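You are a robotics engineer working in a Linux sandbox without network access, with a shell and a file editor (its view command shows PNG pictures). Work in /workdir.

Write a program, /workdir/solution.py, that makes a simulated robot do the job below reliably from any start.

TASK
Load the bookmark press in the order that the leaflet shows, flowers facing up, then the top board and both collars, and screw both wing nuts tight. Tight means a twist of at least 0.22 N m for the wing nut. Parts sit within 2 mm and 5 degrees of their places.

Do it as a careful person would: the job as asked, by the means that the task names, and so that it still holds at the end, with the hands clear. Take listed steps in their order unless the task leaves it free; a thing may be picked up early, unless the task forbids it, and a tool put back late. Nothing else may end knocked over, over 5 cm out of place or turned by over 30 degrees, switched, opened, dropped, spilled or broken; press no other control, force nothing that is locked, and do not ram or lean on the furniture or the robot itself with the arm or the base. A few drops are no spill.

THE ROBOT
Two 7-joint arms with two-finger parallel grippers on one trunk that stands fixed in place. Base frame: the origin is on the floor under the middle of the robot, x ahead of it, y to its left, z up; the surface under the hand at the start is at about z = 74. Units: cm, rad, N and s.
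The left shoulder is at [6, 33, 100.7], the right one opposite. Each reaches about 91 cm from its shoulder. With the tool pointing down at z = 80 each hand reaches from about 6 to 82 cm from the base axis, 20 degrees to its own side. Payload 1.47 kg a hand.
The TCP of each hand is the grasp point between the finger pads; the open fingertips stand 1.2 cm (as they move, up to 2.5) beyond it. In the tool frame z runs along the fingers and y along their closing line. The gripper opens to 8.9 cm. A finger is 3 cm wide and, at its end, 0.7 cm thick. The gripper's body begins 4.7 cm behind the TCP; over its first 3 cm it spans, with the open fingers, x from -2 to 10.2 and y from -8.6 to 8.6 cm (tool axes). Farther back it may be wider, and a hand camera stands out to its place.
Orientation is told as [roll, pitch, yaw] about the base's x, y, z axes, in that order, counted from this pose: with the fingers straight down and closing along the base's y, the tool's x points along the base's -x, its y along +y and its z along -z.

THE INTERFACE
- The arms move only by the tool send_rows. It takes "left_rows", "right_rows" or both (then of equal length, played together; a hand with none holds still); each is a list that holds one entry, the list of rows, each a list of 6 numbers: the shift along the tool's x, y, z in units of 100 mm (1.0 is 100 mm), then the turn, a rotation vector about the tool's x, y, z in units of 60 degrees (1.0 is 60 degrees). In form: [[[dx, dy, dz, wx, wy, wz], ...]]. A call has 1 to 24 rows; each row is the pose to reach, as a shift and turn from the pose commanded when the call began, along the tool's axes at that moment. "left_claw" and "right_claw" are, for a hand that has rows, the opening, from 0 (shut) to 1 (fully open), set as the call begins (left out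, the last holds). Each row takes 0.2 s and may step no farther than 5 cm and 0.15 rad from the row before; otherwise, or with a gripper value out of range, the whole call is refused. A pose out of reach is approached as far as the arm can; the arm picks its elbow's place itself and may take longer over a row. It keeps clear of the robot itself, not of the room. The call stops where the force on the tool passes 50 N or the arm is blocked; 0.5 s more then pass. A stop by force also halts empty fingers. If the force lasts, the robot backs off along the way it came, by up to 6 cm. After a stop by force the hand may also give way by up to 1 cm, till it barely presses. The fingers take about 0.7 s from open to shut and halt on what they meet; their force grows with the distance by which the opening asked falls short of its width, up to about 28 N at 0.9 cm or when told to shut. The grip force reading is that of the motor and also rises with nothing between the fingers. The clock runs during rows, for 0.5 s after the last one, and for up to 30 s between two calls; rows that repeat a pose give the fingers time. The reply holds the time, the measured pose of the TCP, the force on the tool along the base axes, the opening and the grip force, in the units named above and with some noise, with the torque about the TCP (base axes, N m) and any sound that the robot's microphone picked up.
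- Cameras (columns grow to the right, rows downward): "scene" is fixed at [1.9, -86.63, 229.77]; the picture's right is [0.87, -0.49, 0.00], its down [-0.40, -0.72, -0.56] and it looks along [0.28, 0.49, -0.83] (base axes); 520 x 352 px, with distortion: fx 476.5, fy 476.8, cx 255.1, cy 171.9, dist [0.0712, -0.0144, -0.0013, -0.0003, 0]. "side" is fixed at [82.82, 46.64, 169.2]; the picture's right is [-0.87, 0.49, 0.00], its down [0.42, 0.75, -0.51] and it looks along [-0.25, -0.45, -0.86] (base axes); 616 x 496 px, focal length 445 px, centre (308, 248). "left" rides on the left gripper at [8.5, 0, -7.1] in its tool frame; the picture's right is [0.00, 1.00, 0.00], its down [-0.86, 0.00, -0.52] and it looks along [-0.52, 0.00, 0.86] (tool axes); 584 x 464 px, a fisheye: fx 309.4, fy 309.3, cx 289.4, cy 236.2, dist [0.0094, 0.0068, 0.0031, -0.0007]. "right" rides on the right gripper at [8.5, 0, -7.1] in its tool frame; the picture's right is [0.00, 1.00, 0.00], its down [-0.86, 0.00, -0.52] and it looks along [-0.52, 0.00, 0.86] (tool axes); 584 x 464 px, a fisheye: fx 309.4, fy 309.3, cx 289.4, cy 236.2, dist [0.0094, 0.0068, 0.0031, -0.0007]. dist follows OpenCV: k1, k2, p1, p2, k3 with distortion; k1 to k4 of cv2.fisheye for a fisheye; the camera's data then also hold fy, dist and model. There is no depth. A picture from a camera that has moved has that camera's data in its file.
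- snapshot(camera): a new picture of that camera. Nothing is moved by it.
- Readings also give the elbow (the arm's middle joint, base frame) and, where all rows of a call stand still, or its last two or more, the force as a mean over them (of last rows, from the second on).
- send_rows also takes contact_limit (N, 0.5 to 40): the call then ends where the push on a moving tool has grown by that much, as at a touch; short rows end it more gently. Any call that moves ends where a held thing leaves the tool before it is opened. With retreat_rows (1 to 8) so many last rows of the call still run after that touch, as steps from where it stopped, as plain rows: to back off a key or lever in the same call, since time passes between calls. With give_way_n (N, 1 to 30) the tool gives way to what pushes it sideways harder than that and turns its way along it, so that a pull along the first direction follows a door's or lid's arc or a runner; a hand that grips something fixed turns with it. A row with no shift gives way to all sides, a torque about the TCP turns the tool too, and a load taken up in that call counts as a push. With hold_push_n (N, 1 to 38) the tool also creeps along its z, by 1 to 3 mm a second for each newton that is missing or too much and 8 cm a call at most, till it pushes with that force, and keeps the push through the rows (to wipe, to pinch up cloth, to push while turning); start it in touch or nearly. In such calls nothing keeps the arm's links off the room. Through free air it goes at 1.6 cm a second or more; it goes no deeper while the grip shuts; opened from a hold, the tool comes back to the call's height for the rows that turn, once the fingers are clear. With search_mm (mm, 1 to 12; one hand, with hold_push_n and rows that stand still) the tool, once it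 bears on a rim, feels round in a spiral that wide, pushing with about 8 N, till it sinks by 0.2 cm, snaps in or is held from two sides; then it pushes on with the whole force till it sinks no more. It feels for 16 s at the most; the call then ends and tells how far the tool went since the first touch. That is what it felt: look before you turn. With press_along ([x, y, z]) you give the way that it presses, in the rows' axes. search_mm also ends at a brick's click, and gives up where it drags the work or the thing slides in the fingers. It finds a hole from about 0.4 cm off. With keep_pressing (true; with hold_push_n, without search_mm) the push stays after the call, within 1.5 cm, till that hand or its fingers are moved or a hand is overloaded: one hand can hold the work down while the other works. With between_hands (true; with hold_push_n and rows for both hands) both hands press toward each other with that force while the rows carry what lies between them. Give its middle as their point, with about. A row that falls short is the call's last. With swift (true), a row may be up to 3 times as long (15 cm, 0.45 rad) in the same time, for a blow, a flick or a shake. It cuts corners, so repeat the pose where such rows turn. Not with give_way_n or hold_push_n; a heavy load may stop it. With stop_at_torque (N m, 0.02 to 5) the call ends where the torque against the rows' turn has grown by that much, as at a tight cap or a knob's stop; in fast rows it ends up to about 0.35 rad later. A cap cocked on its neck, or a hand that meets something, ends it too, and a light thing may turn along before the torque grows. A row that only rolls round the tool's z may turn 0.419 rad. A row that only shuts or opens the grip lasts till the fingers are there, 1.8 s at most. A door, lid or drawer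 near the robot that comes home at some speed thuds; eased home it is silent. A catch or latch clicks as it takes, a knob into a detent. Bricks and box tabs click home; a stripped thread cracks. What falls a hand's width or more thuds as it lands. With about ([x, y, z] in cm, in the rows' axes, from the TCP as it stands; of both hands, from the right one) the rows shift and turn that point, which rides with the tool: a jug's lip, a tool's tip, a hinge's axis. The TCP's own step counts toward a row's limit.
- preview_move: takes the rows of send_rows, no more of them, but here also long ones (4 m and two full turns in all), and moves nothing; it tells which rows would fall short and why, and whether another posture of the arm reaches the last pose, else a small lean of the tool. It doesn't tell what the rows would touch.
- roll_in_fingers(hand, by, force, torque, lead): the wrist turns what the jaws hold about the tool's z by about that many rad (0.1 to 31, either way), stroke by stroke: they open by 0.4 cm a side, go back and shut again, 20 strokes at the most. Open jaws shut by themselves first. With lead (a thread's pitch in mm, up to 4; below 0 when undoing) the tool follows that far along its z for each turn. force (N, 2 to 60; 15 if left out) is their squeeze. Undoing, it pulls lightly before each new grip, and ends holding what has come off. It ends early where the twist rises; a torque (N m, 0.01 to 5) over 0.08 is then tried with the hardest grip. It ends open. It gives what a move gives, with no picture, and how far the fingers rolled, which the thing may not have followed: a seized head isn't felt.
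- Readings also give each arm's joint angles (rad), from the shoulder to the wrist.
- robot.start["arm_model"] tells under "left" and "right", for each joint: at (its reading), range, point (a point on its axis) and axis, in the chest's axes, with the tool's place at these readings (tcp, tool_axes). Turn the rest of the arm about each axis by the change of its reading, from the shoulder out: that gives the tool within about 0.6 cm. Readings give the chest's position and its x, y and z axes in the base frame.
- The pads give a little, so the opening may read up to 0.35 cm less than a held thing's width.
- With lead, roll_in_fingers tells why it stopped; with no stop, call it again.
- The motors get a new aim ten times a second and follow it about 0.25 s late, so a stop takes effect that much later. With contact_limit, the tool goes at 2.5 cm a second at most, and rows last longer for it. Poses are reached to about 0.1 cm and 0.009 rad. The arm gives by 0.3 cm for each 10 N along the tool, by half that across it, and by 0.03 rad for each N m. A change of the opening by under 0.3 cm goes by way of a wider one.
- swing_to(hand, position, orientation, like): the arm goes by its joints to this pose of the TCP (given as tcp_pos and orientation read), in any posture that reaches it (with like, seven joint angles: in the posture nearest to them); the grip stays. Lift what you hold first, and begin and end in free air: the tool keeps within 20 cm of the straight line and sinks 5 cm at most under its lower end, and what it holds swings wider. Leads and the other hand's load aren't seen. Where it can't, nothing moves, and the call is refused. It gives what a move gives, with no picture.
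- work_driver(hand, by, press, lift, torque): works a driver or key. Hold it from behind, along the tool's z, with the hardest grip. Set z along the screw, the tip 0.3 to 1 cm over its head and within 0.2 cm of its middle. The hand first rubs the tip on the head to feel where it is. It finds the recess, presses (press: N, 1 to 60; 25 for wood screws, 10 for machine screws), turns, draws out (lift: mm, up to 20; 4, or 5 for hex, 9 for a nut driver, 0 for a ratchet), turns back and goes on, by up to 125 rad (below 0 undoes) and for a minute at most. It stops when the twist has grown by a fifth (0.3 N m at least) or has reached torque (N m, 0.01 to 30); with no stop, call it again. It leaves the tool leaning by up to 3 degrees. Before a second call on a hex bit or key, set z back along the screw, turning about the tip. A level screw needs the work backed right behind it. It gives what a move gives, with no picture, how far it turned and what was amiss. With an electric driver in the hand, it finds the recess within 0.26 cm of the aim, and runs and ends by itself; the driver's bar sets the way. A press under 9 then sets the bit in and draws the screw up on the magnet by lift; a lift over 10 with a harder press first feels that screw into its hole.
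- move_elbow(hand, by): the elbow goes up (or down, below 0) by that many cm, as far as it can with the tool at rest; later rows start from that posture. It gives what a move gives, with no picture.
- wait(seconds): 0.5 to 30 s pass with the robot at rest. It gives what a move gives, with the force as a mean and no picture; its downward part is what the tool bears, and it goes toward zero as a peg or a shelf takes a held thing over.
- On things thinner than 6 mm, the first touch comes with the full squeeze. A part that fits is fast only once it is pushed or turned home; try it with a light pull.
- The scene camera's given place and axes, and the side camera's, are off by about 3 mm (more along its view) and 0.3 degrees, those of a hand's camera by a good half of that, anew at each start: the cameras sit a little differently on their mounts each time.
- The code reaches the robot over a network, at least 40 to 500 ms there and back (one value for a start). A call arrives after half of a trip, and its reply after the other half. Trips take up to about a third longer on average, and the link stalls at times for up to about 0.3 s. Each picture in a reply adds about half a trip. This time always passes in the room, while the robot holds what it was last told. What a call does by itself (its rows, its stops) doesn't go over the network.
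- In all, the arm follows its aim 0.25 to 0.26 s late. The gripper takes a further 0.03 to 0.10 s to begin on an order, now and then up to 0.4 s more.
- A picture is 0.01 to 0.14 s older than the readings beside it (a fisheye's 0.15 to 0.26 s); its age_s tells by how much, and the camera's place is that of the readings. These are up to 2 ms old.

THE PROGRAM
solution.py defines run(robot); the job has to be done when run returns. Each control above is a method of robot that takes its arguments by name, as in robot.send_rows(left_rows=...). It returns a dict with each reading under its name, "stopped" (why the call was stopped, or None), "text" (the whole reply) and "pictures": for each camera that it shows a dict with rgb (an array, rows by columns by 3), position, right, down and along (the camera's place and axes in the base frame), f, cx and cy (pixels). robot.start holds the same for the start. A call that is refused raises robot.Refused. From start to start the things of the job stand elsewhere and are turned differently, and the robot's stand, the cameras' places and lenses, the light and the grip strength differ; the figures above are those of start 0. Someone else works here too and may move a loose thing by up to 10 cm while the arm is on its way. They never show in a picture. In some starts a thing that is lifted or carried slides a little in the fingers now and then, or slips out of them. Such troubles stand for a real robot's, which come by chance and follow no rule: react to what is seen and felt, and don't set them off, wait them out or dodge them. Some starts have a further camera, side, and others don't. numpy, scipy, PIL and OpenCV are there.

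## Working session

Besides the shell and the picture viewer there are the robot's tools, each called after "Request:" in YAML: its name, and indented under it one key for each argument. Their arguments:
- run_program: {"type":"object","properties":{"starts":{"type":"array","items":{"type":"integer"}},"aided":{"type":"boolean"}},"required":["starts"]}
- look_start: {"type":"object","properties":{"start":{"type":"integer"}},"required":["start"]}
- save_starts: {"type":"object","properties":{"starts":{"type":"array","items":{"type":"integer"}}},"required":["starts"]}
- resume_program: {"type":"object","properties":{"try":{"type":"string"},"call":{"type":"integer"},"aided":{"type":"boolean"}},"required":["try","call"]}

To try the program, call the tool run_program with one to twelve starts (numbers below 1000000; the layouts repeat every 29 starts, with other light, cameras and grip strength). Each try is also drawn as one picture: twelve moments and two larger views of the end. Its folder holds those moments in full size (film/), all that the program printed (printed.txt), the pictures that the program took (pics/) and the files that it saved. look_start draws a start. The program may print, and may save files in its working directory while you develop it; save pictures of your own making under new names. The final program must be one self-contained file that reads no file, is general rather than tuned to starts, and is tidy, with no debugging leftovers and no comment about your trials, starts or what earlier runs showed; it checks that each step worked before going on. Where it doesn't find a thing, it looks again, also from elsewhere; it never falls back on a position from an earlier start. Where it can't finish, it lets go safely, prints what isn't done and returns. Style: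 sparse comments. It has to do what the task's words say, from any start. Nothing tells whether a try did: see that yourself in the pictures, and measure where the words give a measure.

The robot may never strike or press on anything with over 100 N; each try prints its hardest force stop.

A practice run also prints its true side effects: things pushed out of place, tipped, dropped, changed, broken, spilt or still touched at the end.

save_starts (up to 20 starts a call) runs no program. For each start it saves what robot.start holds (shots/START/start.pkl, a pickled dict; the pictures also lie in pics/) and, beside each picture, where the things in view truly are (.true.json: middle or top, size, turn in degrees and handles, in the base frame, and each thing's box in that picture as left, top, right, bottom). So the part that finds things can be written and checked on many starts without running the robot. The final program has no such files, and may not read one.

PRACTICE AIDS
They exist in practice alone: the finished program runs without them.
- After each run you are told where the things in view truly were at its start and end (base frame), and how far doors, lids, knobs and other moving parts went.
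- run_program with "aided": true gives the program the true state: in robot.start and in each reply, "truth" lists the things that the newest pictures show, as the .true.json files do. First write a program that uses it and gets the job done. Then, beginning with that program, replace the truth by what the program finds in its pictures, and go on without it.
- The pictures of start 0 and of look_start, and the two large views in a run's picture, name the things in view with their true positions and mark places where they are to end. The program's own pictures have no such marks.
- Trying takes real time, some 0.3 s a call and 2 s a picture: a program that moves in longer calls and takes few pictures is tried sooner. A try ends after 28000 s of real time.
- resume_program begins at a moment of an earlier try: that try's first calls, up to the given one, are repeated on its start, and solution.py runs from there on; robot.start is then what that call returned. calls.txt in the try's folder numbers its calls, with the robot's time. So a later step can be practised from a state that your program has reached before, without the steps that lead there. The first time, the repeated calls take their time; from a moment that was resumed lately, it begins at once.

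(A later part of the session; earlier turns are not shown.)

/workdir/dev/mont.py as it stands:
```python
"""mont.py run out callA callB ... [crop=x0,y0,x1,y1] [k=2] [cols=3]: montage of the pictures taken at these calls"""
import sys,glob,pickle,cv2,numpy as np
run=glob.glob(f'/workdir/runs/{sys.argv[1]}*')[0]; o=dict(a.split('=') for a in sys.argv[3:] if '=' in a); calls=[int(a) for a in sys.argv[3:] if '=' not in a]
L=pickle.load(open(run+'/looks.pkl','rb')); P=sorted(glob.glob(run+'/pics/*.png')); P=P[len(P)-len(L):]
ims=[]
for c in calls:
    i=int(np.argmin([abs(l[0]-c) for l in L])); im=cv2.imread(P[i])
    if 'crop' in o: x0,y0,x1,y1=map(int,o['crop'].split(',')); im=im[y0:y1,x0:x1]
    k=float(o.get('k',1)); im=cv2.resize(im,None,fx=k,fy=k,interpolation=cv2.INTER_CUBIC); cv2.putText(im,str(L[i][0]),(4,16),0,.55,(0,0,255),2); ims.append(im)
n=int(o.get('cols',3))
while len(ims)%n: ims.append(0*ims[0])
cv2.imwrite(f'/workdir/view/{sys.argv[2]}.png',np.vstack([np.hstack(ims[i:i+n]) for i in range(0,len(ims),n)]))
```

Request:
run_program:
  starts: [450,451,452,453,454,455,456,457,458,459,460,461]
  aided: true

```text
start 450: the program ran to its end; ended at 536 s after 279 calls; force stops 0; side effects: none; picture: runs/026_start450/film.png
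truly, at the start (base frame, cm): press base middle [38.3, -4.0, 77.6], turned -177.0 degrees; felt pad middle [61.3, 23.3, 75.4], turned -105.0 degrees; pink blotter middle [52.2, -33.9, 75.3], turned -91.0 degrees; corrugated card middle [45.4, 27.5, 75.4], turned -105.0 degrees; white blotter middle [53.4, 25.4, 75.3], turned -105.0 degrees; corrugated card middle [60.4, -34.0, 75.4], turned -91.0 degrees; blue blotter middle [44.0, -33.7, 75.3], turned -91.0 degrees; felt pad middle [68.6, -34.2, 75.4], turned -91.0 degrees; top board middle [69.2, 21.2, 75.8], turned -105.0 degrees; brass collar middle [55.8, -2.7, 74.5], turned -76.0 degrees; brass collar middle [70.9, -16.2, 74.5], turned -137.0 degrees; wing nut middle [48.9, 7.2, 75.0], turned 60.0 degrees; wing nut middle [63.0, -8.1, 75.0], turned 124.0 degrees; layer rest middle [57.3, 24.3, 74.6], turned -105.0 degrees; layer rest middle [56.3, -33.9, 74.6], turned -91.0 degrees
truly, at the end (base frame, cm): press base middle [38.3, -4.0, 77.6], turned -177.0 degrees; felt pad middle [38.3, -4.0, 78.0], turned -177.0 degrees; pink blotter middle [38.3, -4.0, 76.2], turned 3.0 degrees; corrugated card middle [38.2, -4.0, 77.2], turned -177.0 degrees; white blotter middle [38.3, -4.0, 76.9], turned -177.0 degrees; corrugated card middle [38.4, -4.1, 76.6], turned 3.0 degrees; blue blotter middle [38.4, -4.0, 77.6], turned 3.0 degrees; felt pad middle [38.3, -3.9, 75.8], turned 3.0 degrees; top board middle [38.4, -4.1, 78.8], turned -177.0 degrees; brass collar middle [46.8, -12.6, 74.9], turned 131.0 degrees; brass collar middle [29.5, -4.4, 79.9], turned -106.0 degrees; wing nut middle [48.9, 7.2, 75.0], turned 60.0 degrees; wing nut middle [63.0, -8.1, 75.0], turned 124.0 degrees; layer rest middle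 [56.3, -33.9, 74.6], turned -91.0 degrees
Not done: collar, nut, nut (the collar would not go on)

start 451: the program ran to its end; ended at 490 s after 273 calls; force stops 0; side effects: none; picture: runs/026_start451/film.png
truly, at the start (base frame, cm): press base middle [43.9, 1.4, 77.6], turned -24.0 degrees; felt pad middle [59.5, 22.5, 75.4], turned -102.0 degrees; pink blotter middle [54.6, -26.6, 75.3], turned -82.0 degrees; corrugated card middle [43.5, 25.9, 75.4], turned -102.0 degrees; white blotter middle [51.5, 24.2, 75.3], turned -102.0 degrees; corrugated card middle [62.7, -25.5, 75.4], turned -82.0 degrees; blue blotter middle [46.5, -27.7, 75.3], turned -82.0 degrees; felt pad middle [70.9, -24.4, 75.4], turned -82.0 degrees; top board middle [81.0, 32.4, 74.6], turned 138.0 degrees; brass collar middle [76.3, 14.0, 74.5], turned -36.0 degrees; brass collar middle [66.9, -5.0, 74.5], turned -143.0 degrees; wing nut middle [50.9, -9.5, 75.0], turned 56.0 degrees; wing nut middle [59.1, -0.2, 75.0], turned 173.0 degrees; layer rest middle [58.7, -26.1, 74.6], turned -82.0 degrees; layer rest middle [55.5, 23.3, 74.6], turned -102.0 degrees
truly, at the end (base frame, cm): press base middle [43.9, 1.4, 77.6], turned -24.0 degrees; felt pad middle [43.9, 1.4, 78.0], turned 156.0 degrees; pink blotter middle [43.9, 1.4, 76.2], turned -24.0 degrees; corrugated card middle [43.9, 1.4, 77.2], turned 156.0 degrees; white blotter middle [43.9, 1.3, 76.9], turned 156.0 degrees; corrugated card middle [44.0, 1.4, 76.6], turned -24.0 degrees; blue blotter middle [44.0, 1.5, 77.6], turned -24.0 degrees; felt pad middle [44.0, 1.4, 75.8], turned -24.0 degrees; top board middle [44.0, 1.4, 78.8], turned 156.0 degrees; brass collar middle [76.3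, 14.0, 74.5], turned -36.0 degrees; brass collar middle [44.7, 12.2, 74.9], turned -56.0 degrees; wing nut middle [50.9, -9.5, 75.0], turned 56.0 degrees; wing nut middle [59.1, -0.2, 75.0], turned 173.0 degrees
Not done: collar, collar, nut, nut (the collar would not go on)

start 452: the program ran to its end; ended at 2637 s after 1095 calls; force stops 1, the hardest at 50 N; side effects: none; picture: runs/026_start452/film.png
truly, at the start (base frame, cm): press base middle [65.8, 6.8, 77.6], turned -43.0 degrees; felt pad middle [57.8, 30.4, 75.4], turned -100.0 degrees; pink blotter middle [57.3, -21.0, 75.3], turned -92.0 degrees; corrugated card middle [41.7, 33.3, 75.4], turned -100.0 degrees; white blotter middle [49.8, 31.8, 75.3], turned -100.0 degrees; corrugated card middle [65.5, -21.2, 75.4], turned -92.0 degrees; blue blotter middle [49.1, -20.7, 75.3], turned -92.0 degrees; felt pad middle [73.7, -21.4, 75.4], turned -92.0 degrees; top board middle [65.9, 28.9, 75.8], turned -100.0 degrees; brass collar middle [34.9, 3.0, 74.5], turned 172.0 degrees; brass collar middle [64.6, -6.2, 74.5], turned -148.0 degrees; wing nut middle [39.8, 14.9, 75.0], turned -168.0 degrees; wing nut middle [50.1, 10.1, 75.0], turned 26.0 degrees; layer rest middle [53.8, 31.1, 74.6], turned -100.0 degrees; layer rest middle [61.4, -21.1, 74.6], turned -92.0 degrees
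truly, at the end (base frame, cm): press base middle [62.5, 6.7, 77.6], turned -44.0 degrees; felt pad middle [62.4, 6.6, 75.8], turned 136.0 degrees; pink blotter middle [62.5, 6.6, 76.2], turned 137.0 degrees; corrugated card middle [62.7, 6.7, 76.6], turned 136.0 degrees; white blotter middle [62.7, 6.7, 76.9], turned 136.0 degrees; corrugated card middle [62.6, 6.7, 77.3], turned 136.0 degrees; blue blotter middle [62.5, 6.7, 77.6], turned 136.0 degrees; felt pad middle [62.5, 6.7, 78.0], turned 136.0 degrees; top board middle [62.6, 6.7, 78.9], turned 136.0 degrees; brass collar middle [56.2, 12.7, 80.0], turned -165.0 degrees; brass collar middle [68.9, 0.7, 80.0], turned -94.0 degrees; wing nut middle [68.9, 0.6, 81.5], turned 19.0 degrees; wing nut middle [56.1, 12.8, 81.5], turned -167.0 degrees; layer rest middle [53.8, 31.2, 74.6], turned -100.0 degrees

start 453: the program ran to its end; ended at 634 s after 315 calls; force stops 0; side effects: none; picture: runs/026_start453/film.png
truly, at the start (base frame, cm): press base middle [50.0, -0.5, 77.6], turned 10.0 degrees; felt pad middle [61.2, 27.8, 75.4], turned -80.0 degrees; pink blotter middle [46.4, -30.7, 75.3], turned -81.0 degrees; corrugated card middle [45.0, 25.0, 75.4], turned -80.0 degrees; white blotter middle [53.1, 26.4, 75.3], turned -80.0 degrees; corrugated card middle [54.5, -29.4, 75.4], turned -81.0 degrees; blue blotter middle [38.3, -31.9, 75.3], turned -81.0 degrees; felt pad middle [62.6, -28.2, 75.4], turned -81.0 degrees; top board middle [82.0, 36.0, 74.9], turned 38.0 degrees; brass collar middle [72.1, 12.4, 74.5], turned -137.0 degrees; brass collar middle [69.0, -3.2, 74.5], turned 36.0 degrees; wing nut middle [53.4, 11.1, 75.0], turned -23.0 degrees; wing nut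 middle [70.8, -13.5, 75.0], turned 122.0 degrees; layer rest middle [50.4, -30.0, 74.6], turned -81.0 degrees; layer rest middle [57.1, 27.1, 74.6], turned -80.0 degrees
truly, at the end (base frame, cm): press base middle [50.0, -0.5, 77.6], turned 10.0 degrees; felt pad middle [50.1, -0.5, 78.0], turned 9.0 degrees; pink blotter middle [50.0, -0.6, 76.2], turned 10.0 degrees; corrugated card middle [50.0, -0.6, 77.2], turned 10.0 degrees; white blotter middle [50.0, -0.6, 76.9], turned 10.0 degrees; corrugated card middle [50.0, -0.6, 76.6], turned 10.0 degrees; blue blotter middle [50.0, -0.6, 77.6], turned 10.0 degrees; felt pad middle [50.2, -0.6, 75.8], turned 10.0 degrees; top board middle [50.2, -0.5, 78.8], turned 9.0 degrees; brass collar middle [40.4, -9.5, 74.9], turned -145.0 degrees; brass collar middle [41.4, -2.0, 79.9], turned 47.0 degrees; wing nut middle [53.4, 11.1, 75.0], turned -23.0 degrees; wing nut middle [70.8, -13.5, 75.0], turned 122.0 degrees; layer rest middle [50.4, -30.0, 74.6], turned -81.0 degrees; layer rest middle [57.1, 27.1, 74.6], turned -80.0 degrees
Not done: collar, nut, nut (the collar would not go on)

start 454: the program ran to its end; ended at 1643 s after 803 calls; force stops 0; side effects: none; picture: runs/026_start454/film.png
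truly, at the start (base frame, cm): press base middle [44.7, -8.2, 77.6], turned -13.0 degrees; felt pad middle [65.8, 30.7, 75.4], turned -88.0 degrees; pink blotter middle [60.7, -27.0, 75.3], turned -76.0 degrees; corrugated card middle [49.4, 30.2, 75.4], turned -88.0 degrees; white blotter middle [57.6, 30.5, 75.3], turned -88.0 degrees; corrugated card middle [68.7, -25.1, 75.4], turned -76.0 degrees; blue blotter middle [52.8, -29.0, 75.3], turned -76.0 degrees; felt pad middle [76.7, -23.2, 75.4], turned -76.0 degrees; top board middle [75.4, 40.0, 75.6], turned -96.0 degrees; brass collar middle [45.7, 3.3, 74.5], turned -179.0 degrees; brass collar middle [60.0, 9.2, 74.5], turned 134.0 degrees; wing nut middle [78.9, -6.1, 75.0], turned 29.0 degrees; wing nut middle [89.5, -25.5, 75.0], turned 115.0 degrees; layer rest middle [61.7, 30.6, 74.6], turned -88.0 degrees; layer rest middle [64.7, -26.1, 74.6], turned -76.0 degrees
truly, at the end (base frame, cm): press base middle [44.0, -7.4, 77.6], turned -19.0 degrees; felt pad middle [43.9, -7.5, 78.0], turned -19.0 degrees; pink blotter middle [43.9, -7.5, 76.2], turned -19.0 degrees; corrugated card middle [44.1, -7.5, 77.3], turned -18.0 degrees; white blotter middle [44.0, -7.4, 76.9], turned -19.0 degrees; corrugated card middle [44.0, -7.5, 76.6], turned -19.0 degrees; blue blotter middle [44.1, -7.5, 77.6], turned -18.0 degrees; felt pad middle [44.0, -7.5, 75.8], turned -19.0 degrees; top board middle [44.0, -7.5, 78.9], turned 161.0 degrees; brass collar middle [52.3, -10.3, 80.0], turned 6.0 degrees; brass collar middle [35.7, -4.7, 80.0], turned 149.0 degrees; wing nut middle [35.7, -4.6, 81.5], turned 49.0 degrees; wing nut middle [52.3, -10.2, 81.5], turned 152.0 degrees

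start 455: the program ran to its end; ended at 620 s after 324 calls; force stops 0; side effects: none; picture: runs/026_start455/film.png
truly, at the start (base frame, cm): press base middle [55.1, -4.6, 77.6], turned -91.0 degrees; felt pad middle [63.6, 25.2, 75.4], turned -81.0 degrees; pink blotter middle [47.2, -34.1, 75.3], turned -102.0 degrees; corrugated card middle [47.4, 22.7, 75.4], turned -81.0 degrees; white blotter middle [55.5, 23.9, 75.3], turned -81.0 degrees; corrugated card middle [55.2, -35.9, 75.4], turned -102.0 degrees; blue blotter middle [39.2, -32.4, 75.3], turned -102.0 degrees; felt pad middle [63.2, -37.6, 75.4], turned -102.0 degrees; top board middle [75.3, 30.0, 75.8], turned -86.0 degrees; brass collar middle [65.0, 3.0, 74.5], turned -159.0 degrees; brass collar middle [62.5, 7.1, 74.5], turned 79.0 degrees; wing nut middle [47.7, 2.8, 75.0], turned -114.0 degrees; wing nut middle [74.9, 11.8, 75.0], turned 99.0 degrees; layer rest middle [51.2, -35.0, 74.6], turned -102.0 degrees; layer rest middle [59.6, 24.5, 74.6], turned -81.0 degrees
truly, at the end (base frame, cm): press base middle [55.1, -4.6, 77.6], turned -91.0 degrees; felt pad middle [55.1, -4.6, 78.0], turned -91.0 degrees; pink blotter middle [55.2, -4.7, 76.2], turned -91.0 degrees; corrugated card middle [55.2, -4.6, 77.2], turned -91.0 degrees; white blotter middle [55.1, -4.5, 76.9], turned -91.0 degrees; corrugated card middle [55.2, -4.6, 76.6], turned -91.0 degrees; blue blotter middle [55.2, -4.6, 77.6], turned -91.0 degrees; felt pad middle [55.0, -4.5, 75.8], turned -91.0 degrees; top board middle [55.2, -4.6, 78.8], turned -91.0 degrees; brass collar middle [55.0, -0.5, 80.4], turned -133.0 degrees; brass collar middle [55.2, 4.2, 79.9], turned 81.0 degrees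; wing nut middle [47.7, 2.8, 75.0], turned -114.0 degrees; wing nut middle [74.9, 11.8, 75.0], turned 99.0 degrees; layer rest middle [51.2, -35.0, 74.6], turned -102.0 degrees
Not done: collar, nut, nut (the collar would not go on)

start 456: the program ran to its end; ended at 1802 s after 870 calls; force stops 0; side effects: none; picture: runs/026_start456/film.png
truly, at the start (base frame, cm): press base middle [52.5, 10.2, 77.6], turned -4.0 degrees; felt pad middle [65.0, 32.4, 75.4], turned -96.0 degrees; pink blotter middle [48.1, -27.2, 75.3], turned -93.0 degrees; corrugated card middle [48.7, 34.1, 75.4], turned -96.0 degrees; white blotter middle [56.9, 33.2, 75.3], turned -96.0 degrees; corrugated card middle [56.3, -27.6, 75.4], turned -93.0 degrees; blue blotter middle [39.9, -26.8, 75.3], turned -93.0 degrees; felt pad middle [64.5, -28.0, 75.4], turned -93.0 degrees; top board middle [80.3, 38.1, 75.5], turned 173.0 degrees; brass collar middle [69.6, -3.2, 74.5], turned 141.0 degrees; brass collar middle [46.2, -9.0, 74.5], turned -100.0 degrees; wing nut middle [36.1, 9.7, 75.0], turned 151.0 degrees; wing nut middle [43.5, 2.0, 75.0], turned 22.0 degrees; layer rest middle [52.2, -27.4, 74.6], turned -93.0 degrees; layer rest middle [60.9, 32.8, 74.6], turned -96.0 degrees
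truly, at the end (base frame, cm): press base middle [51.7, 10.1, 77.6], turned -7.0 degrees; felt pad middle [51.6, 10.0, 78.0], turned 172.0 degrees; pink blotter middle [51.7, 10.1, 76.2], turned 172.0 degrees; corrugated card middle [51.6, 10.0, 77.3], turned 172.0 degrees; white blotter middle [51.5, 10.0, 76.9], turned 172.0 degrees; corrugated card middle [51.5, 10.0, 76.6], turned 173.0 degrees; blue blotter middle [51.5, 10.1, 77.6], turned 172.0 degrees; felt pad middle [51.5, 10.1, 75.8], turned 172.0 degrees; top board middle [51.7, 10.1, 78.9], turned 172.0 degrees; brass collar middle [60.4, 9.0, 80.0], turned 175.0 degrees; brass collar middle [43.0, 11.2, 80.0], turned -21.0 degrees; wing nut middle [60.4, 9.0, 81.5], turned 46.0 degrees; wing nut middle [53.1, 17.9, 75.0], turned 0.0 degrees; layer rest middle [52.2, -27.4, 74.6], turned -93.0 degrees
Not done: nut (the nut would not go on)

start 457: the program ran to its end; ended at 822 s after 288 calls; force stops 0; side effects: none; picture: runs/026_start457/film.png
truly, at the start (base frame, cm): press base middle [67.8, 8.5, 77.6], turned -94.0 degrees; felt pad middle [68.9, 37.9, 75.4], turned -99.0 degrees; pink blotter middle [66.0, -16.7, 75.3], turned -97.0 degrees; corrugated card middle [52.7, 40.5, 75.4], turned -99.0 degrees; white blotter middle [60.8, 39.2, 75.3], turned -99.0 degrees; corrugated card middle [74.2, -17.7, 75.4], turned -97.0 degrees; blue blotter middle [57.9, -15.8, 75.3], turned -97.0 degrees; felt pad middle [82.3, -18.6, 75.4], turned -97.0 degrees; top board middle [90.2, 45.4, 74.6], turned -96.0 degrees; brass collar middle [59.5, 17.5, 74.5], turned 89.0 degrees; brass collar middle [49.2, 13.3, 74.5], turned -20.0 degrees; wing nut middle [82.6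, 10.2, 75.0], turned 108.0 degrees; wing nut middle [46.6, -1.3, 75.0], turned -148.0 degrees; layer rest middle [70.1, -17.2, 74.6], turned -97.0 degrees; layer rest middle [64.9, 38.6, 74.6], turned -99.0 degrees
truly, at the end (base frame, cm): press base middle [67.8, 8.5, 77.6], turned -94.0 degrees; felt pad middle [67.7, 8.4, 75.8], turned 87.0 degrees; pink blotter middle [67.8, 8.6, 76.2], turned -93.0 degrees; corrugated card middle [67.8, 8.4, 76.6], turned 86.0 degrees; white blotter middle [67.8, 8.3, 76.9], turned 87.0 degrees; corrugated card middle [67.8, 8.4, 77.2], turned -94.0 degrees; blue blotter middle [67.8, 8.5, 77.6], turned -94.0 degrees; felt pad middle [67.8, 8.6, 78.0], turned -94.0 degrees; top board middle [99.4, 47.7, 74.6], turned -102.0 degrees; brass collar middle [59.5, 17.5, 74.5], turned 89.0 degrees; brass collar middle [49.2, 13.3, 74.5], turned -20.0 degrees; wing nut middle [82.6, 10.2, 75.0], turned 108.0 degrees; wing nut middle [46.6, -1.3, 75.0], turned -148.0 degrees
Not done: board, collar, collar, nut, nut (the board would not go on)

start 458: the program ran to its end; ended at 1657 s after 818 calls; force stops 0; side effects: none; picture: runs/026_start458/film.png
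truly, at the start (base frame, cm): press base middle [46.1, 0.5, 77.6], turned -173.0 degrees; felt pad middle [64.4, 26.2, 75.4], turned -82.0 degrees; pink blotter middle [54.9, -29.9, 75.3], turned -86.0 degrees; corrugated card middle [48.1, 23.8, 75.4], turned -82.0 degrees; white blotter middle [56.2, 25.0, 75.3], turned -82.0 degrees; corrugated card middle [63.0, -29.3, 75.4], turned -86.0 degrees; blue blotter middle [46.7, -30.5, 75.3], turned -86.0 degrees; felt pad middle [71.2, -28.7, 75.4], turned -86.0 degrees; top board middle [82.3, 25.1, 74.9], turned -178.0 degrees; brass collar middle [69.9, 3.8, 74.5], turned 46.0 degrees; brass collar middle [54.4, -16.3, 74.5], turned 173.0 degrees; wing nut middle [61.0, -12.1, 75.0], turned -109.0 degrees; wing nut middle [42.8, -8.2, 75.0], turned 156.0 degrees; layer rest middle [60.3, 25.6, 74.6], turned -82.0 degrees; layer rest middle [58.9, -29.6, 74.6], turned -86.0 degrees
truly, at the end (base frame, cm): press base middle [46.4, 0.5, 77.6], turned -177.0 degrees; felt pad middle [46.5, 0.5, 78.0], turned 2.0 degrees; pink blotter middle [46.5, 0.6, 76.2], turned 3.0 degrees; corrugated card middle [46.5, 0.4, 77.3], turned 2.0 degrees; white blotter middle [46.5, 0.6, 76.9], turned 2.0 degrees; corrugated card middle [46.5, 0.5, 76.6], turned 3.0 degrees; blue blotter middle [46.5, 0.5, 77.6], turned 2.0 degrees; felt pad middle [46.5, 0.5, 75.8], turned 3.0 degrees; top board middle [46.6, 0.5, 78.9], turned -177.0 degrees; brass collar middle [55.3, 0.8, 80.0], turned -11.0 degrees; brass collar middle [37.7, 0.0, 80.0], turned -97.0 degrees; wing nut middle [55.2, 0.9, 81.5], turned 143.0 degrees; wing nut middle [37.6, 0.0, 81.5], turned 50.0 degrees

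start 459: the program ran to its end; ended at 1320 s after 684 calls; force stops 0; side effects: none; picture: runs/026_start459/film.png
truly, at the start (base frame, cm): press base middle [51.0, 2.6, 77.6], turned 180.0 degrees; felt pad middle [66.6, 21.9, 75.4], turned -96.0 degrees; pink blotter middle [51.5, -38.9, 75.3], turned -77.0 degrees; corrugated card middle [50.3, 23.8, 75.4], turned -96.0 degrees; white blotter middle [58.4, 22.9, 75.3], turned -96.0 degrees; corrugated card middle [59.5, -37.0, 75.4], turned -77.0 degrees; blue blotter middle [43.5, -40.7, 75.3], turned -77.0 degrees; felt pad middle [67.5, -35.2, 75.4], turned -77.0 degrees; top board middle [74.7, 21.0, 75.8], turned -96.0 degrees; brass collar middle [68.3, -1.4, 74.5], turned -36.0 degrees; brass collar middle [62.2, -7.9, 74.5], turned 72.0 degrees; wing nut middle [57.1, -7.1, 75.0], turned -152.0 degrees; wing nut middle [49.1, -16.4, 75.0], turned -115.0 degrees; layer rest middle [62.5, 22.4, 74.6], turned -96.0 degrees; layer rest middle [55.5, -37.9, 74.6], turned -77.0 degrees
truly, at the end (base frame, cm): press base middle [50.7, 3.3, 77.6], turned 173.0 degrees; felt pad middle [50.6, 3.2, 78.0], turned -7.0 degrees; pink blotter middle [50.6, 3.2, 76.2], turned -7.0 degrees; corrugated card middle [50.7, 3.2, 77.3], turned -6.0 degrees; white blotter middle [50.7, 3.2, 76.9], turned -7.0 degrees; corrugated card middle [50.6, 3.2, 76.6], turned -7.0 degrees; blue blotter middle [50.6, 3.2, 77.6], turned -7.0 degrees; felt pad middle [50.6, 3.2, 75.8], turned -6.0 degrees; top board middle [50.6, 3.2, 78.9], turned -7.0 degrees; brass collar middle [42.0, 4.2, 80.0], turned -57.0 degrees; brass collar middle [59.4, 2.2, 80.0], turned 74.0 degrees; wing nut middle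 [59.4, 2.3, 81.5], turned -140.0 degrees; wing nut middle [41.9, 4.3, 81.5], turned 146.0 degrees; layer rest middle [55.5, -37.9, 74.6], turned -77.0 degrees

start 460: the program ran to its end; ended at 1641 s after 596 calls; force stops 0; side effects: none; picture: runs/026_start460/film.png
truly, at the start (base frame, cm): press base middle [58.6, -1.6, 77.6], turned -95.0 degrees; felt pad middle [61.8, 22.5, 75.4], turned -107.0 degrees; pink blotter middle [56.7, -34.1, 75.3], turned -98.0 degrees; corrugated card middle [46.1, 27.4, 75.4], turned -107.0 degrees; white blotter middle [54.0, 25.0, 75.3], turned -107.0 degrees; corrugated card middle [64.8, -35.2, 75.4], turned -98.0 degrees; blue blotter middle [48.6, -32.9, 75.3], turned -98.0 degrees; felt pad middle [73.0, -36.4, 75.4], turned -98.0 degrees; top board middle [69.6, 20.1, 75.8], turned -107.0 degrees; brass collar middle [41.8, 2.0, 74.5], turned 112.0 degrees; brass collar middle [65.5, -19.0, 74.5], turned 12.0 degrees; wing nut middle [71.2, -8.4, 75.0], turned 33.0 degrees; wing nut middle [44.2, -6.4, 75.0], turned 96.0 degrees; layer rest middle [60.8, -34.7, 74.6], turned -98.0 degrees; layer rest middle [57.9, 23.7, 74.6], turned -107.0 degrees
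truly, at the end (base frame, cm): press base middle [58.9, -1.6, 77.6], turned -95.0 degrees; felt pad middle [59.0, -1.6, 78.0], turned 85.0 degrees; pink blotter middle [58.9, -1.6, 76.2], turned -96.0 degrees; corrugated card middle [59.0, -1.6, 77.3], turned 85.0 degrees; white blotter middle [59.1, -1.5, 76.9], turned 85.0 degrees; corrugated card middle [59.0, -1.6, 76.6], turned -95.0 degrees; blue blotter middle [59.0, -1.5, 77.6], turned -95.0 degrees; felt pad middle [59.0, -1.5, 75.8], turned -95.0 degrees; top board middle [59.1, -1.5, 78.9], turned 85.0 degrees; brass collar middle [58.2, -10.3, 80.0], turned -134.0 degrees; brass collar middle [59.8, 7.2, 80.0], turned 100.0 degrees; wing nut middle [58.1, -10.3, 81.5], turned 30.0 degrees; wing nut middle [63.1, 2.8, 75.0], turned 77.0 degrees
Not done: nut (the nut would not go on)

start 461: the program ran to its end; ended at 1510 s after 766 calls; force stops 0; side effects: none; picture: runs/026_start461/film.png
truly, at the start (base frame, cm): press base middle [54.4, 18.6, 77.6], turned 179.0 degrees; felt pad middle [69.2, 38.6, 75.4], turned -98.0 degrees; pink blotter middle [51.5, -4.2, 75.3], turned -105.0 degrees; corrugated card middle [52.9, 40.9, 75.4], turned -98.0 degrees; white blotter middle [61.0, 39.8, 75.3], turned -98.0 degrees; corrugated card middle [59.4, -6.4, 75.4], turned -105.0 degrees; blue blotter middle [43.6, -2.0, 75.3], turned -105.0 degrees; felt pad middle [67.3, -8.6, 75.4], turned -105.0 degrees; top board middle [86.2, 32.0, 74.6], turned 46.0 degrees; brass collar middle [74.3, 21.0, 74.5], turned 47.0 degrees; brass collar middle [61.5, 25.5, 74.5], turned -139.0 degrees; wing nut middle [80.2, 3.8, 75.0], turned 150.0 degrees; wing nut middle [63.7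, 12.5, 75.0], turned -167.0 degrees; layer rest middle [55.4, -5.3, 74.6], turned -105.0 degrees; layer rest middle [65.1, 39.2, 74.6], turned -98.0 degrees
truly, at the end (base frame, cm): press base middle [53.0, 18.9, 77.6], turned 175.0 degrees; felt pad middle [53.0, 18.9, 78.0], turned 175.0 degrees; pink blotter middle [52.9, 19.0, 76.2], turned 176.0 degrees; corrugated card middle [53.0, 18.9, 77.3], turned 175.0 degrees; white blotter middle [52.9, 18.9, 76.9], turned 176.0 degrees; corrugated card middle [52.9, 18.8, 76.6], turned 176.0 degrees; blue blotter middle [53.0, 18.8, 77.6], turned -5.0 degrees; felt pad middle [52.9, 18.9, 75.8], turned 176.0 degrees; top board middle [52.9, 18.8, 78.9], turned -4.0 degrees; brass collar middle [61.7, 18.2, 80.0], turned -147.0 degrees; brass collar middle [44.2, 19.6, 80.0], turned -124.0 degrees; wing nut middle [61.8, 18.2, 81.5], turned 177.0 degrees; wing nut middle [44.3, 19.6, 81.5], turned 57.0 degrees
```

```bash
cd /workdir; grep -a "LOST\|shove\|drag\|fetch\|restage\|searched\|UNREACH\|seen" runs/026_start457/log.txt | awk '/board/{f=1} f' | cut -c1-190 | head -40; for s in 450 451 453 455; do echo == $s; grep -a "TRUTH\|INJECT\|LOST\|shove\|drag\|fetch\|restage\|searched\|UNREACH" runs/026_start$s/log.txt | awk '/INJECT/{buf=""} {buf=buf"\n"$0} END{print buf}' | cut -c1-170 | head -12; done
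```

```text
[183] drag board [90.185 45.29  74.01 ] 0.033 6.000 9.000 2.749 -6.500 0.650 0.000 left [85.737 53.421 74.   ] 0.923
[189] seen board [89.955 46.174 75.2  ] [-0.23   0.884  1.19 ] dyaw 0.091 tilt 0.000 {0:0.000 1:0.000 2:0.000 3:0.000 4:0.000 5:0.000}
[189] LOST board [90.185 45.29  74.01 ]
[195] searched board [('board', array([99.399, 47.638, 74.102]), 0.04, 1.0)]
[195] LOST board [99.399 47.638 74.102]
[201] searched board [('board', array([99.423, 47.66 , 74.163]), 0.06, 1.0)]
[201] LOST board [99.423 47.66  74.163]
[207] searched board [('board', array([99.423, 47.644, 74.136]), 0.06, 1.0)]
[207] LOST board [99.423 47.644 74.136]
[213] searched board [('board', array([99.411, 47.651, 74.146]), 0.06, 1.0)]
[213] LOST board [99.411 47.651 74.146]
[219] searched board [('board', array([99.415, 47.669, 74.168]), 0.06, 1.0)]
[219] LOST board [99.415 47.669 74.168]
[225] searched board [('board', array([99.417, 47.654, 74.147]), 0.06, 1.0)]
[225] LOST board [99.417 47.654 74.147]
[231] searched board [('board', array([99.426, 47.638, 74.147]), 0.06, 1.0)]
[231] LOST board [99.426 47.638 74.147]
[237] searched board [('board', array([99.414, 47.66 , 74.165]), 0.06, 1.0)]
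[237] LOST board [99.414 47.66  74.165]
[243] searched board [('board', array([99.411, 47.654, 74.146]), 0.06, 1.0)]
[243] LOST board [99.411 47.654 74.146]
[249] searched board [('board', array([99.426, 47.646, 74.113]), 0.06, 1.0)]
[249] LOST board [99.426 47.646 74.113]
[255] searched board [('board', array([99.416, 47.667, 74.151]), 0.06, 1.0)]
[255] LOST board [99.416 47.667 74.151]
[261] searched board [('board', array([99.411, 47.664, 74.14 ]), 0.06, 1.0)]
[261] LOST board [99.411 47.664 74.14 ]
[267] searched board [('board', array([99.413, 47.661, 74.174]), 0.06, 1.0)]
[267] LOST board [99.413 47.661 74.174]
[273] searched board [('board', array([99.418, 47.639, 74.132]), 0.06, 1.0)]
[273] LOST board [99.418 47.639 74.132]
[279] searched board [('board', array([99.396, 47.667, 74.15 ]), 0.06, 1.0)]
[279] LOST board [99.396 47.667 74.15 ]
[285] searched board [('board', array([99.416, 47.657, 74.16 ]), 0.06, 1.0)]
== 450

[211] INJECT collar [48.892 -6.393 73.999] local [10.378 -2.953  0.   ] roll 0.166 BASE [38.369 -4.008 73.999] 0.054
[214] LOST collar [48.892 -6.393 73.999]
[216] TRUTH [('lar', [46.8, -12.6, 74.9], 131), ('lar', [29.5, -4.4, 79.9], -106)]
[216] searched collar [('collar', array([ 46.88 , -12.608,  74.   ]), 0.0, 0.56)]
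[216] fetch collar [ 46.88  -12.608  74.   ] right True cost 0.000 skew 0.000 [-0.     0.     2.672]
[218] LOST collar [ 46.88  -12.608  74.   ]
[220] searched collar [('collar', array([ 46.888, -12.599,  74.   ]), 0.0, 0.7)]
[220] fetch collar [ 46.888 -12.599  74.   ] right True cost 0.000 skew 0.000 [-0.     0.     2.672]
[222] LOST collar [ 46.888 -12.599  74.   ]
[224] searched collar [('collar', array([ 46.828, -12.632,  74.   ]), 0.0, 0.71)]
[224] fetch collar [ 46.828 -12.632  74.   ] right True cost 0.000 skew 0.000 [-0.     0.     2.672]
== 451

[182] INJECT collar [47.761  3.638 74.   ] local [-2.557 -3.711  0.   ] roll -0.846 BASE [43.912  1.293 74.   ] 2.721
[185] LOST collar [47.761  3.638 74.   ]
[188] TRUTH [('lar', [76.3, 14.0, 74.5], -36), ('lar', [44.7, 12.2, 74.9], -56)]
[190] searched collar [('collar', array([76.368, 13.946, 74.   ]), 0.0, 2.69), ('collar', array([44.824, 12.266, 74.   ]), 0.0, 0.62)]
[190] fetch collar [44.824 12.266 74.   ] left True cost 0.000 skew 0.000 [0.    0.    2.672]
[192] LOST collar [44.824 12.266 74.   ]
[194] searched collar [('collar', array([76.368, 13.946, 74.   ]), 0.0, 2.69), ('collar', array([44.827, 12.219, 74.   ]), 0.0, 0.56)]
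[194] fetch collar [44.827 12.219 74.   ] left True cost 0.000 skew 0.000 [0.    0.    2.672]
[196] LOST collar [44.827 12.219 74.   ]
[200] searched collar [('collar', array([76.368, 13.946, 74.   ]), 0.0, 2.69), ('collar', array([44.766, 12.243, 74.   ]), 0.0, 0.74)]
[200] fetch collar [44.766 12.243 74.   ] left True cost 0.000 skew 0.000 [0.    0.    2.672]
== 453

[181] INJECT collar [42.057 -2.61  74.   ] local [-8.185 -0.635  0.   ] roll -0.258 BASE [50.027 -0.64  74.   ] 0.165
[184] LOST collar [42.057 -2.61  74.   ]
[187] TRUTH [('lar', [40.4, -9.5, 74.9], -145), ('lar', [69.0, -3.2, 74.5], 36)]
[198] searched collar [('collar', array([69.023, -3.238, 74.   ]), 0.0, 3.38), ('collar', array([40.461, -9.689, 74.   ]), 0.0, 0.73)]
[198] fetch collar [69.023 -3.238 74.   ] right True cost 0.000 skew 0.000 [-0.     0.     2.672]
[208] TRUTH [('lar', [40.4, -9.5, 74.9], -145)]
[216] TRUTH [('lar', [40.4, -9.5, 74.9], -145), ('lar', [41.4, -2.0, 79.9], 47)]
[216] fetch collar [40.461 -9.689 74.   ] right True cost 0.000 skew 0.000 [-0.     0.     2.672]
[218] LOST collar [40.461 -9.689 74.   ]
[222] searched collar [('collar', array([40.412, -9.561, 74.   ]), 0.0, 0.65)]
[222] fetch collar [40.412 -9.561 74.   ] right True cost 0.000 skew 0.000 [-0.     0.     2.672]
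== 455

[179] INJECT collar [55.221  3.328 74.   ] local [7.965 0.014 0.   ] roll -0.247 BASE [55.11  -4.637 74.   ] 1.555
[182] LOST collar [55.221  3.328 74.   ]
[185] TRUTH [('lar', [55.0, -0.5, 80.4], -133), ('lar', [62.5, 7.1, 74.5], 79)]
[193] searched collar [('collar', array([62.583,  7.062, 74.   ]), 0.0, 1.08), ('collar', array([55.052, -0.496, 79.5  ]), 0.0, 0.65)]
[193] fetch collar [62.583  7.062 74.   ] left True cost 0.000 skew 0.000 [0.    0.    2.672]
[200] TRUTH [('lar', [55.0, -0.5, 80.4], -133), ('lar', [62.6, 7.1, 74.5], 81)]
[203] TRUTH [('lar', [55.0, -0.5, 80.4], -133)]
[212] TRUTH [('lar', [55.0, -0.5, 80.4], -133), ('lar', [55.2, 4.2, 79.9], 81)]
[212] fetch collar [55.052 -0.496 79.5  ] left True cost 0.000 skew 0.000 [0.    0.    2.672]
[214] LOST collar [55.052 -0.496 79.5  ]
[221] searched collar [('collar', array([55.116, -0.518, 79.5  ]), 0.0, 0.73)]
```

```bash
cd /workdir; for s in 456 460; do echo == $s; grep -a "TRUTH\|INJECT\|LOST\|shove\|drag\|fetch\|restage\|searched\|UNREACH" runs/026_start$s/log.txt | awk '/INJECT/{buf=""} {buf=buf"\n"$0} END{print buf}' | cut -c1-170 | head -32; done
```

```text
== 456

[610] INJECT nut [45.012  8.219 74.   ] local [6.958 2.857 0.   ] roll -0.213 BASE [52.303 10.066 74.   ] 3.000
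[613] LOST nut [45.012  8.219 74.   ]
[615] TRUTH [('nut', [41.8, 4.9, 74.6], -112)]
[619] searched nut [('toppled nut', array([42.1 ,  4.85, 74.  ]), 0.0, 0.78), ('nut', array([45.3, 34.4, 74. ]), 0.0, 0.7)]
[619] shove toppled nut [42.1   4.85 74.  ] 0.000 10.000 3.000 0.000 0.000 1.570 left [32.2   6.26 74.  ]
[626] LOST nut [32.2   6.26 74.  ]
[628] TRUTH [('nut', [34.1, 5.4, 74.6], -85)]
[632] searched nut [('nut', array([45.35, 34.65, 74.  ]), 0.0, 0.78), ('toppled nut', array([34.4,  5.5, 74. ]), 0.0, 0.74)]
[632] drag nut [45.35 34.65 74.  ] 0.000 0.000 3.000 0.000 0.000 0 0.000 left [48.35 34.65 74.  ] 1.571
[634] LOST nut [45.35 34.65 74.  ]
[674] searched nut [('toppled nut', array([34.5,  5.5, 74. ]), 0.0, 0.89)]
[674] fetch nut [34.5  5.5 74. ] left False cost 0.000 skew 0.000 [0.    0.    2.452]
[682] LOST nut [34.502  5.487 77.868]
[684] TRUTH [('nut', [35.0, 5.3, 74.6], -92)]
[688] searched nut [('toppled nut', array([35.3 ,  5.25, 74.  ]), 0.0, 0.77), ('nut', array([45.35, 34.55, 74.  ]), 0.0, 0.77)]
[688] fetch nut [35.3   5.25 74.  ] left False cost 0.000 skew 0.000 [0.    0.    2.452]
[695] restage [38.  3. 74.]
[701] LOST nut [38.  3. 74.]
[703] TRUTH [('nut', [37.9, 3.0, 74.6], -92)]
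[707] searched nut [('toppled nut', array([38.2 ,  3.05, 74.  ]), 0.0, 0.81), ('nut', array([45.35, 34.65, 74.  ]), 0.0, 0.79)]
[707] fetch nut [38.2   3.05 74.  ] left True cost 0.700 skew 0.000 [0.012 0.    2.819]
[714] restage [38.  3. 74.]
[720] LOST nut [38.  3. 74.]
[722] TRUTH [('nut', [36.7, 2.9, 75.0], -88)]
[726] searched nut [('nut', array([45.35, 34.65, 74.  ]), 0.0, 0.79), ('nut', array([36.55,  3.  , 74.  ]), 0.0, 0.67)]
[726] drag nut [45.35 34.65 74.  ] 0.000 0.000 3.000 0.000 0.000 0 0.000 left [48.35 34.65 74.  ] 1.571
[728] LOST nut [45.35 34.65 74.  ]
[770] searched nut [('nut', array([36.721,  3.051, 74.   ]), 0.0, 0.76)]
[770] fetch nut [36.721  3.051 74.   ] left True cost 0.000 skew 0.000 [-0.    -0.     2.727]
[777] TRUTH [('nut', [36.7, 2.9, 75.1], -88)]
[790] restage [53. 18. 74.]
== 460

[506] INJECT nut [63.436  3.009 74.   ] local [ 4.804 -3.868  0.   ] roll 1.035 BASE [59.126 -1.404 74.   ] 1.475
[509] LOST nut [63.436  3.009 74.   ]
[511] TRUTH [('nut', [63.1, 2.8, 75.0], 77)]
[515] searched nut [('nut', array([63.14 ,  2.862, 74.   ]), 0.0, 1.03)]
[515] LOST nut [63.14   2.862 74.   ]
[521] searched nut [('nut', array([63.102,  2.884, 74.   ]), 0.0, 1.03)]
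[521] LOST nut [63.102  2.884 74.   ]
[527] searched nut [('nut', array([63.152,  2.843, 74.   ]), 0.0, 1.04)]
[527] LOST nut [63.152  2.843 74.   ]
[533] searched nut [('nut', array([63.11 ,  2.852, 74.   ]), 0.0, 1.02)]
[533] LOST nut [63.11   2.852 74.   ]
[539] searched nut [('nut', array([63.181,  2.799, 74.   ]), 0.0, 0.99)]
[539] LOST nut [63.181  2.799 74.   ]
[545] searched nut [('nut', array([63.135,  2.852, 74.   ]), 0.0, 1.02)]
[545] LOST nut [63.135  2.852 74.   ]
[551] searched nut [('nut', array([63.152,  2.863, 74.   ]), 0.0, 1.02)]
[551] LOST nut [63.152  2.863 74.   ]
[557] searched nut [('nut', array([63.14 ,  2.816, 74.   ]), 0.0, 1.02)]
[557] LOST nut [63.14   2.816 74.   ]
[563] searched nut [('nut', array([63.104,  2.845, 74.   ]), 0.0, 1.01)]
[563] LOST nut [63.104  2.845 74.   ]
[569] searched nut [('nut', array([63.117,  2.847, 74.   ]), 0.0, 1.03)]
[569] LOST nut [63.117  2.847 74.   ]
[575] searched nut [('nut', array([63.142,  2.846, 74.   ]), 0.0, 1.02)]
[575] LOST nut [63.142  2.846 74.   ]
[581] searched nut [('nut', array([63.132,  2.83 , 74.   ]), 0.0, 0.99)]
[581] LOST nut [63.132  2.83  74.   ]
[587] searched nut [('nut', array([63.137,  2.833, 74.   ]), 0.0, 1.02)]
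[587] LOST nut [63.137  2.833 74.   ]
[593] searched nut [('nut', array([63.141,  2.792, 74.   ]), 0.0, 1.02)]
```

```bash
cd /workdir; grep -a "^\[18[0-9]\]" runs/026_start457/log.txt | cut -c1-190; python dev/mont.py 026_start457 a 185 187 191 193 cols=2; grep -a "^\[7[7-9][0-9]\]\|^\[8[0-9][0-9]\]" runs/026_start456/log.txt | grep -av " mv \|match" | cut -c1-190 | head -40
```

```text
[180]  mv r 5 [67.65  6.07 80.37] err [-0.03 -0.03 -0.03] op 5.22 F [ 1.3 -0.6 -0.1] Tz 0.02 sag 0.44 J7 -1.22 {contact_limit:4.000} 
[181]  mv r 4 [67.65  6.07 80.38] err [-0.02 -0.02 -0.01] op 6.80 F [-0.2 -0.1 -0.2] Tz -0.01 sag 0.44 J7 -1.22 {right_claw:0.767} 
[182]  mv r 8 [64.47  6.12 85.77] err [-0.04 -0.05 -0.03] op 8.89 F [ 0.   0.2 -0.1] Tz -0.02 sag 0.43 J7 -1.06 {right_claw:1.000} 
[183] lid felt [0.203 0.061 0.009] -0.002 {0:1.000 1:0.857 2:0.667 4:0.667 5:0.333} felt share 0.780
[183] studs [[-0.019  0.014 -0.   ] [-0.019 -0.025  0.   ]] {0:1.000}
[183] DONE felt
[183] drag board [90.185 45.29  74.01 ] 0.033 6.000 9.000 2.749 -6.500 0.650 0.000 left [85.737 53.421 74.   ] 0.923
[184]  mv r 21 [ 26.95 -46.02 101.83] err [-0.05 -0.02 -0.17] op 8.89 F [ 0.2 -0.3 -0.2] Tz 0.00 sag 0.82 J7 0.62 {right_claw:1.000} 
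[185]  mv l 21 [89.1  38.92 83.12] err [-0.01  0.14  0.03] op 8.87 F [-0.4  0.4  0.8] Tz -0.04 sag 0.15 J7 0.24 {left_claw:1.000} 
[187]  mv l 8 [84.13 39.07 87.14] err [0.02 0.08 0.04] op 8.87 F [ 0.   0.  -0.3] Tz 0.00 sag 0.10 J7 0.27 {left_claw:1.000} 
[189]  mv l 8 [89.1  38.9  83.14] err [-0.01  0.07  0.04] op 8.87 F [-0.2  0.5 -0.1] Tz -0.03 sag 0.14 J7 0.23 {left_claw:1.000} 
[189] seen board [89.955 46.174 75.2  ] [-0.23   0.884  1.19 ] dyaw 0.091 tilt 0.000 {0:0.000 1:0.000 2:0.000 3:0.000 4:0.000 5:0.000}
[189] LOST board [90.185 45.29  74.01 ]
[770] searched nut [('nut', array([36.721,  3.051, 74.   ]), 0.0, 0.76)]
[770] fetch nut [36.721  3.051 74.   ] left True cost 0.000 skew 0.000 [-0.    -0.     2.727]
[777] TRUTH [('nut', [36.7, 2.9, 75.1], -88)]
[777] small nut [-0.043  0.     2.692] [-0.066  0.034  2.692] {0:1.000 1:1.000 2:0.929 3:1.000} True
[780] small nut [-0.066  0.034  2.692] [-0.128  0.017  2.692] {0:1.000 1:1.000 2:0.857 3:1.000} True
[780] tip [-0.052  0.409  0.   ] 0.010 0.250
[782] lid board [0.015 0.013 0.008] -0.001 {0:1.000 1:0.929 2:1.000 4:0.333} None share 0.610
[782] tip [ 0.396 -0.404  0.   ] -0.012 0.350
[784] small nut [-0.097  0.025  2.692] [-0.11   0.025  2.692] {0:1.000 1:1.000 2:0.786 3:1.000} True
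[784] tip [0.03  0.341 0.   ] 0.009 0.250
[786] lid board [0.008 0.014 0.007] 0.001 {0:0.944 1:0.857 2:1.000 4:0.250} None share 0.610
[786] tip [-0.309 -0.188  0.   ] 0.006 0.500
[788] small nut [-0.103  0.025  2.692] [-0.101  0.     2.692] {0:1.000 1:1.000 2:0.714 3:1.000} True
[788] tip [0.071 0.324 0.   ] 0.012 0.250
[790] lid board [-0.004 -0.003  0.008] 0.001 {0:0.941 1:0.929 2:0.882 3:0.167 4:0.500} None share 0.544
[790] tip [-0.124  0.086  0.   ] 0.008 0.600
[790] restage [53. 18. 74.]
[796] fetch nut [53. 18. 74.] left True cost 0.000 skew 0.000 [-0.    -0.     2.727]
[798] TRUTH [('nut', [53.1, 18.0, 75.0], 0)]
[803] TRUTH [('nut', [53.1, 18.0, 75.1], 0)]
[803] small nut [-0.038  0.     2.72 ] [-0.081 -0.026  2.719] {0:1.000 1:1.000 2:1.000 3:1.000} True
[806] small nut [-0.081 -0.026  2.719] [-0.048 -0.017  2.719] {0:1.000 1:1.000 2:1.000 3:1.000} True
[806] tip [0.017 0.409 0.   ] 0.003 0.250
[808] lid board [-0.003  0.014  0.008] 0.001 {0:0.944 1:1.000 2:0.889 4:0.250} None share 0.520
[808] tip [-0.125  0.123 -0.   ] 0.007 0.700
[810] small nut [-0.064 -0.022  2.719] [-0.07  -0.01   2.719] {0:1.000 1:1.000 2:1.000 3:1.000} True
[810] tip [0.087 0.301 0.   ] 0.012 0.250
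[812] lid board [-0.012  0.     0.007] -0.002 {0:0.889 1:0.857 2:0.944 4:0.417} None share 0.604
[812] tip [-0.157  0.1   -0.   ] 0.018 0.450
[814] small nut [-0.067 -0.016  2.719] [-0.064  0.01   2.719] {0:0.909 1:0.833 2:0.714 3:0.857} True
[814] tip [0.031 0.362 0.   ] 0.012 0.250
[816] lid board [0.012 0.02  0.009] 0.001 {0:1.000 1:0.929 2:1.000 4:0.417} None share 0.689
[816] tip [-0.155  0.08  -0.   ] 0.065 0.500
[816] restage [53.  3. 74.]
[821] fetch nut [53.  3. 74.] right True cost 0.000 skew 0.000 [0.    0.    2.727]
[825] TRUTH [('nut', [53.1, 3.0, 75.0], 1)]
[830] TRUTH [('nut', [53.1, 3.1, 75.1], 1)]
[830] small nut [0.009 0.    2.835] [0.019 0.021 2.835] {0:0.818 1:1.000 2:0.929 3:0.571} True
[833] small nut [0.019 0.021 2.835] [-0.089  0.089  2.835] {0:0.500 1:0.429 2:0.214 3:0.643} False
[834] restage [38.  6. 74.]
```

View /workdir/view/a.png

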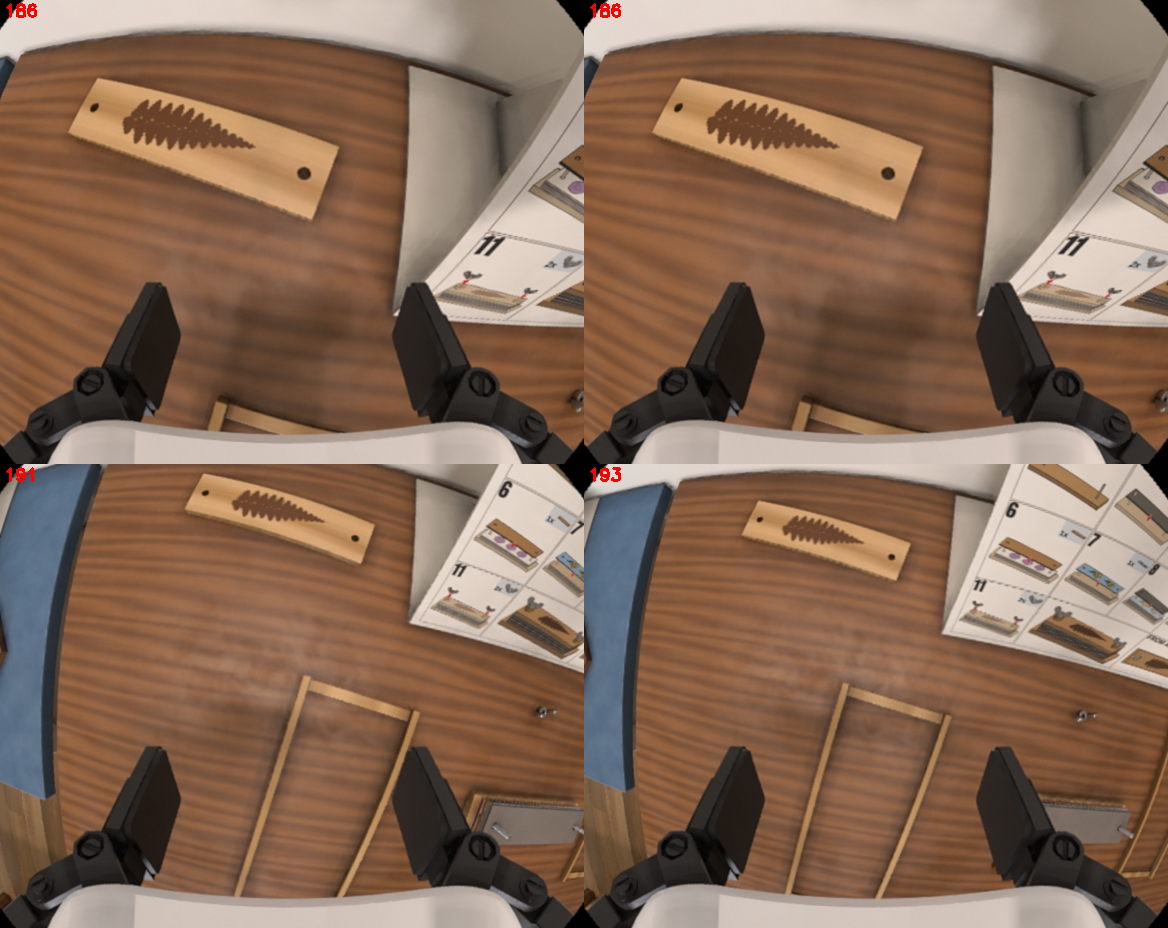

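```bash
cd /workdir; python dev/mont.py 026_start456 a 780 782 806 833 cols=2; python dev/mont.py 026_start450 b 216 218 cols=2;  python dev/mont.py 026_start455 c 214 221 cols=2; python dev/mont.py 026_start451 d 190 192 cols=2; python -c "
import cv2,numpy as np
cv2.imwrite('view/b.png',np.vstack([cv2.imread(f'view/{n}.png')[:380] for n in 'bcd']))"; grep -a "tip \|collar landed\|DONE" runs/026_start456/log.txt | tail -50 | head -34 | cut -c1-100
```

```text
[63] tip [-0.02  -0.002 -0.001] 0.173 1.000
[63] DONE pink
[73] tip [ 0.012  0.002 -0.001] 0.853 1.000
[79] tip [-0.025  0.    -0.001] 0.374 1.000
[79] DONE card
[90] tip [ 0.031  0.004 -0.001] 1.164 1.000
[96] tip [-0.011 -0.012 -0.001] 0.388 1.000
[96] DONE white
[106] tip [ 0.043 -0.006 -0.001] 1.071 1.000
[112] tip [-0.038  0.028 -0.001] 0.615 1.000
[112] DONE card
[158] tip [ 0.011  0.009 -0.001] 0.884 1.000
[164] tip [-0.027 -0.005 -0.   ] 0.244 0.950
[164] DONE blue
[175] tip [ 0.015 -0.027 -0.001] 1.110 1.000
[181] tip [ 0.024  0.004 -0.001] 0.689 1.000
[181] DONE felt
[218] tip [-0.24 -0.45  0.  ] 0.001 0.000
[222] tip [-0.33 -0.42  0.  ] 0.005 0.000
[229] tip [-0.007 -0.083 -0.   ] 0.630 0.850
[229] DONE board
[254] tip [ 0.023 -0.041 -0.001] 0.603 1.000
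[262] tip [-0.047 -0.031 -0.001] 0.505 1.000
[262] collar landed True [0.044 0.01  0.001] {0:1.000 1:1.000}
[262] DONE collar
[290] tip [-0.021  0.052 -0.001] 0.399 1.000
[299] tip [ 0.052 -0.045 -0.001] 0.324 0.950
[299] collar landed True [0.004 0.017 0.003] {0:1.000 1:1.000}
[299] DONE collar
[352] tip [-0.033  0.022 -0.001] 0.249 0.900
[495] tip [-0.134  0.133 -0.   ] -0.001 0.450
[495] DONE nut
[780] tip [-0.052  0.409  0.   ] 0.010 0.250
[782] tip [ 0.396 -0.404  0.   ] -0.012 0.350
```

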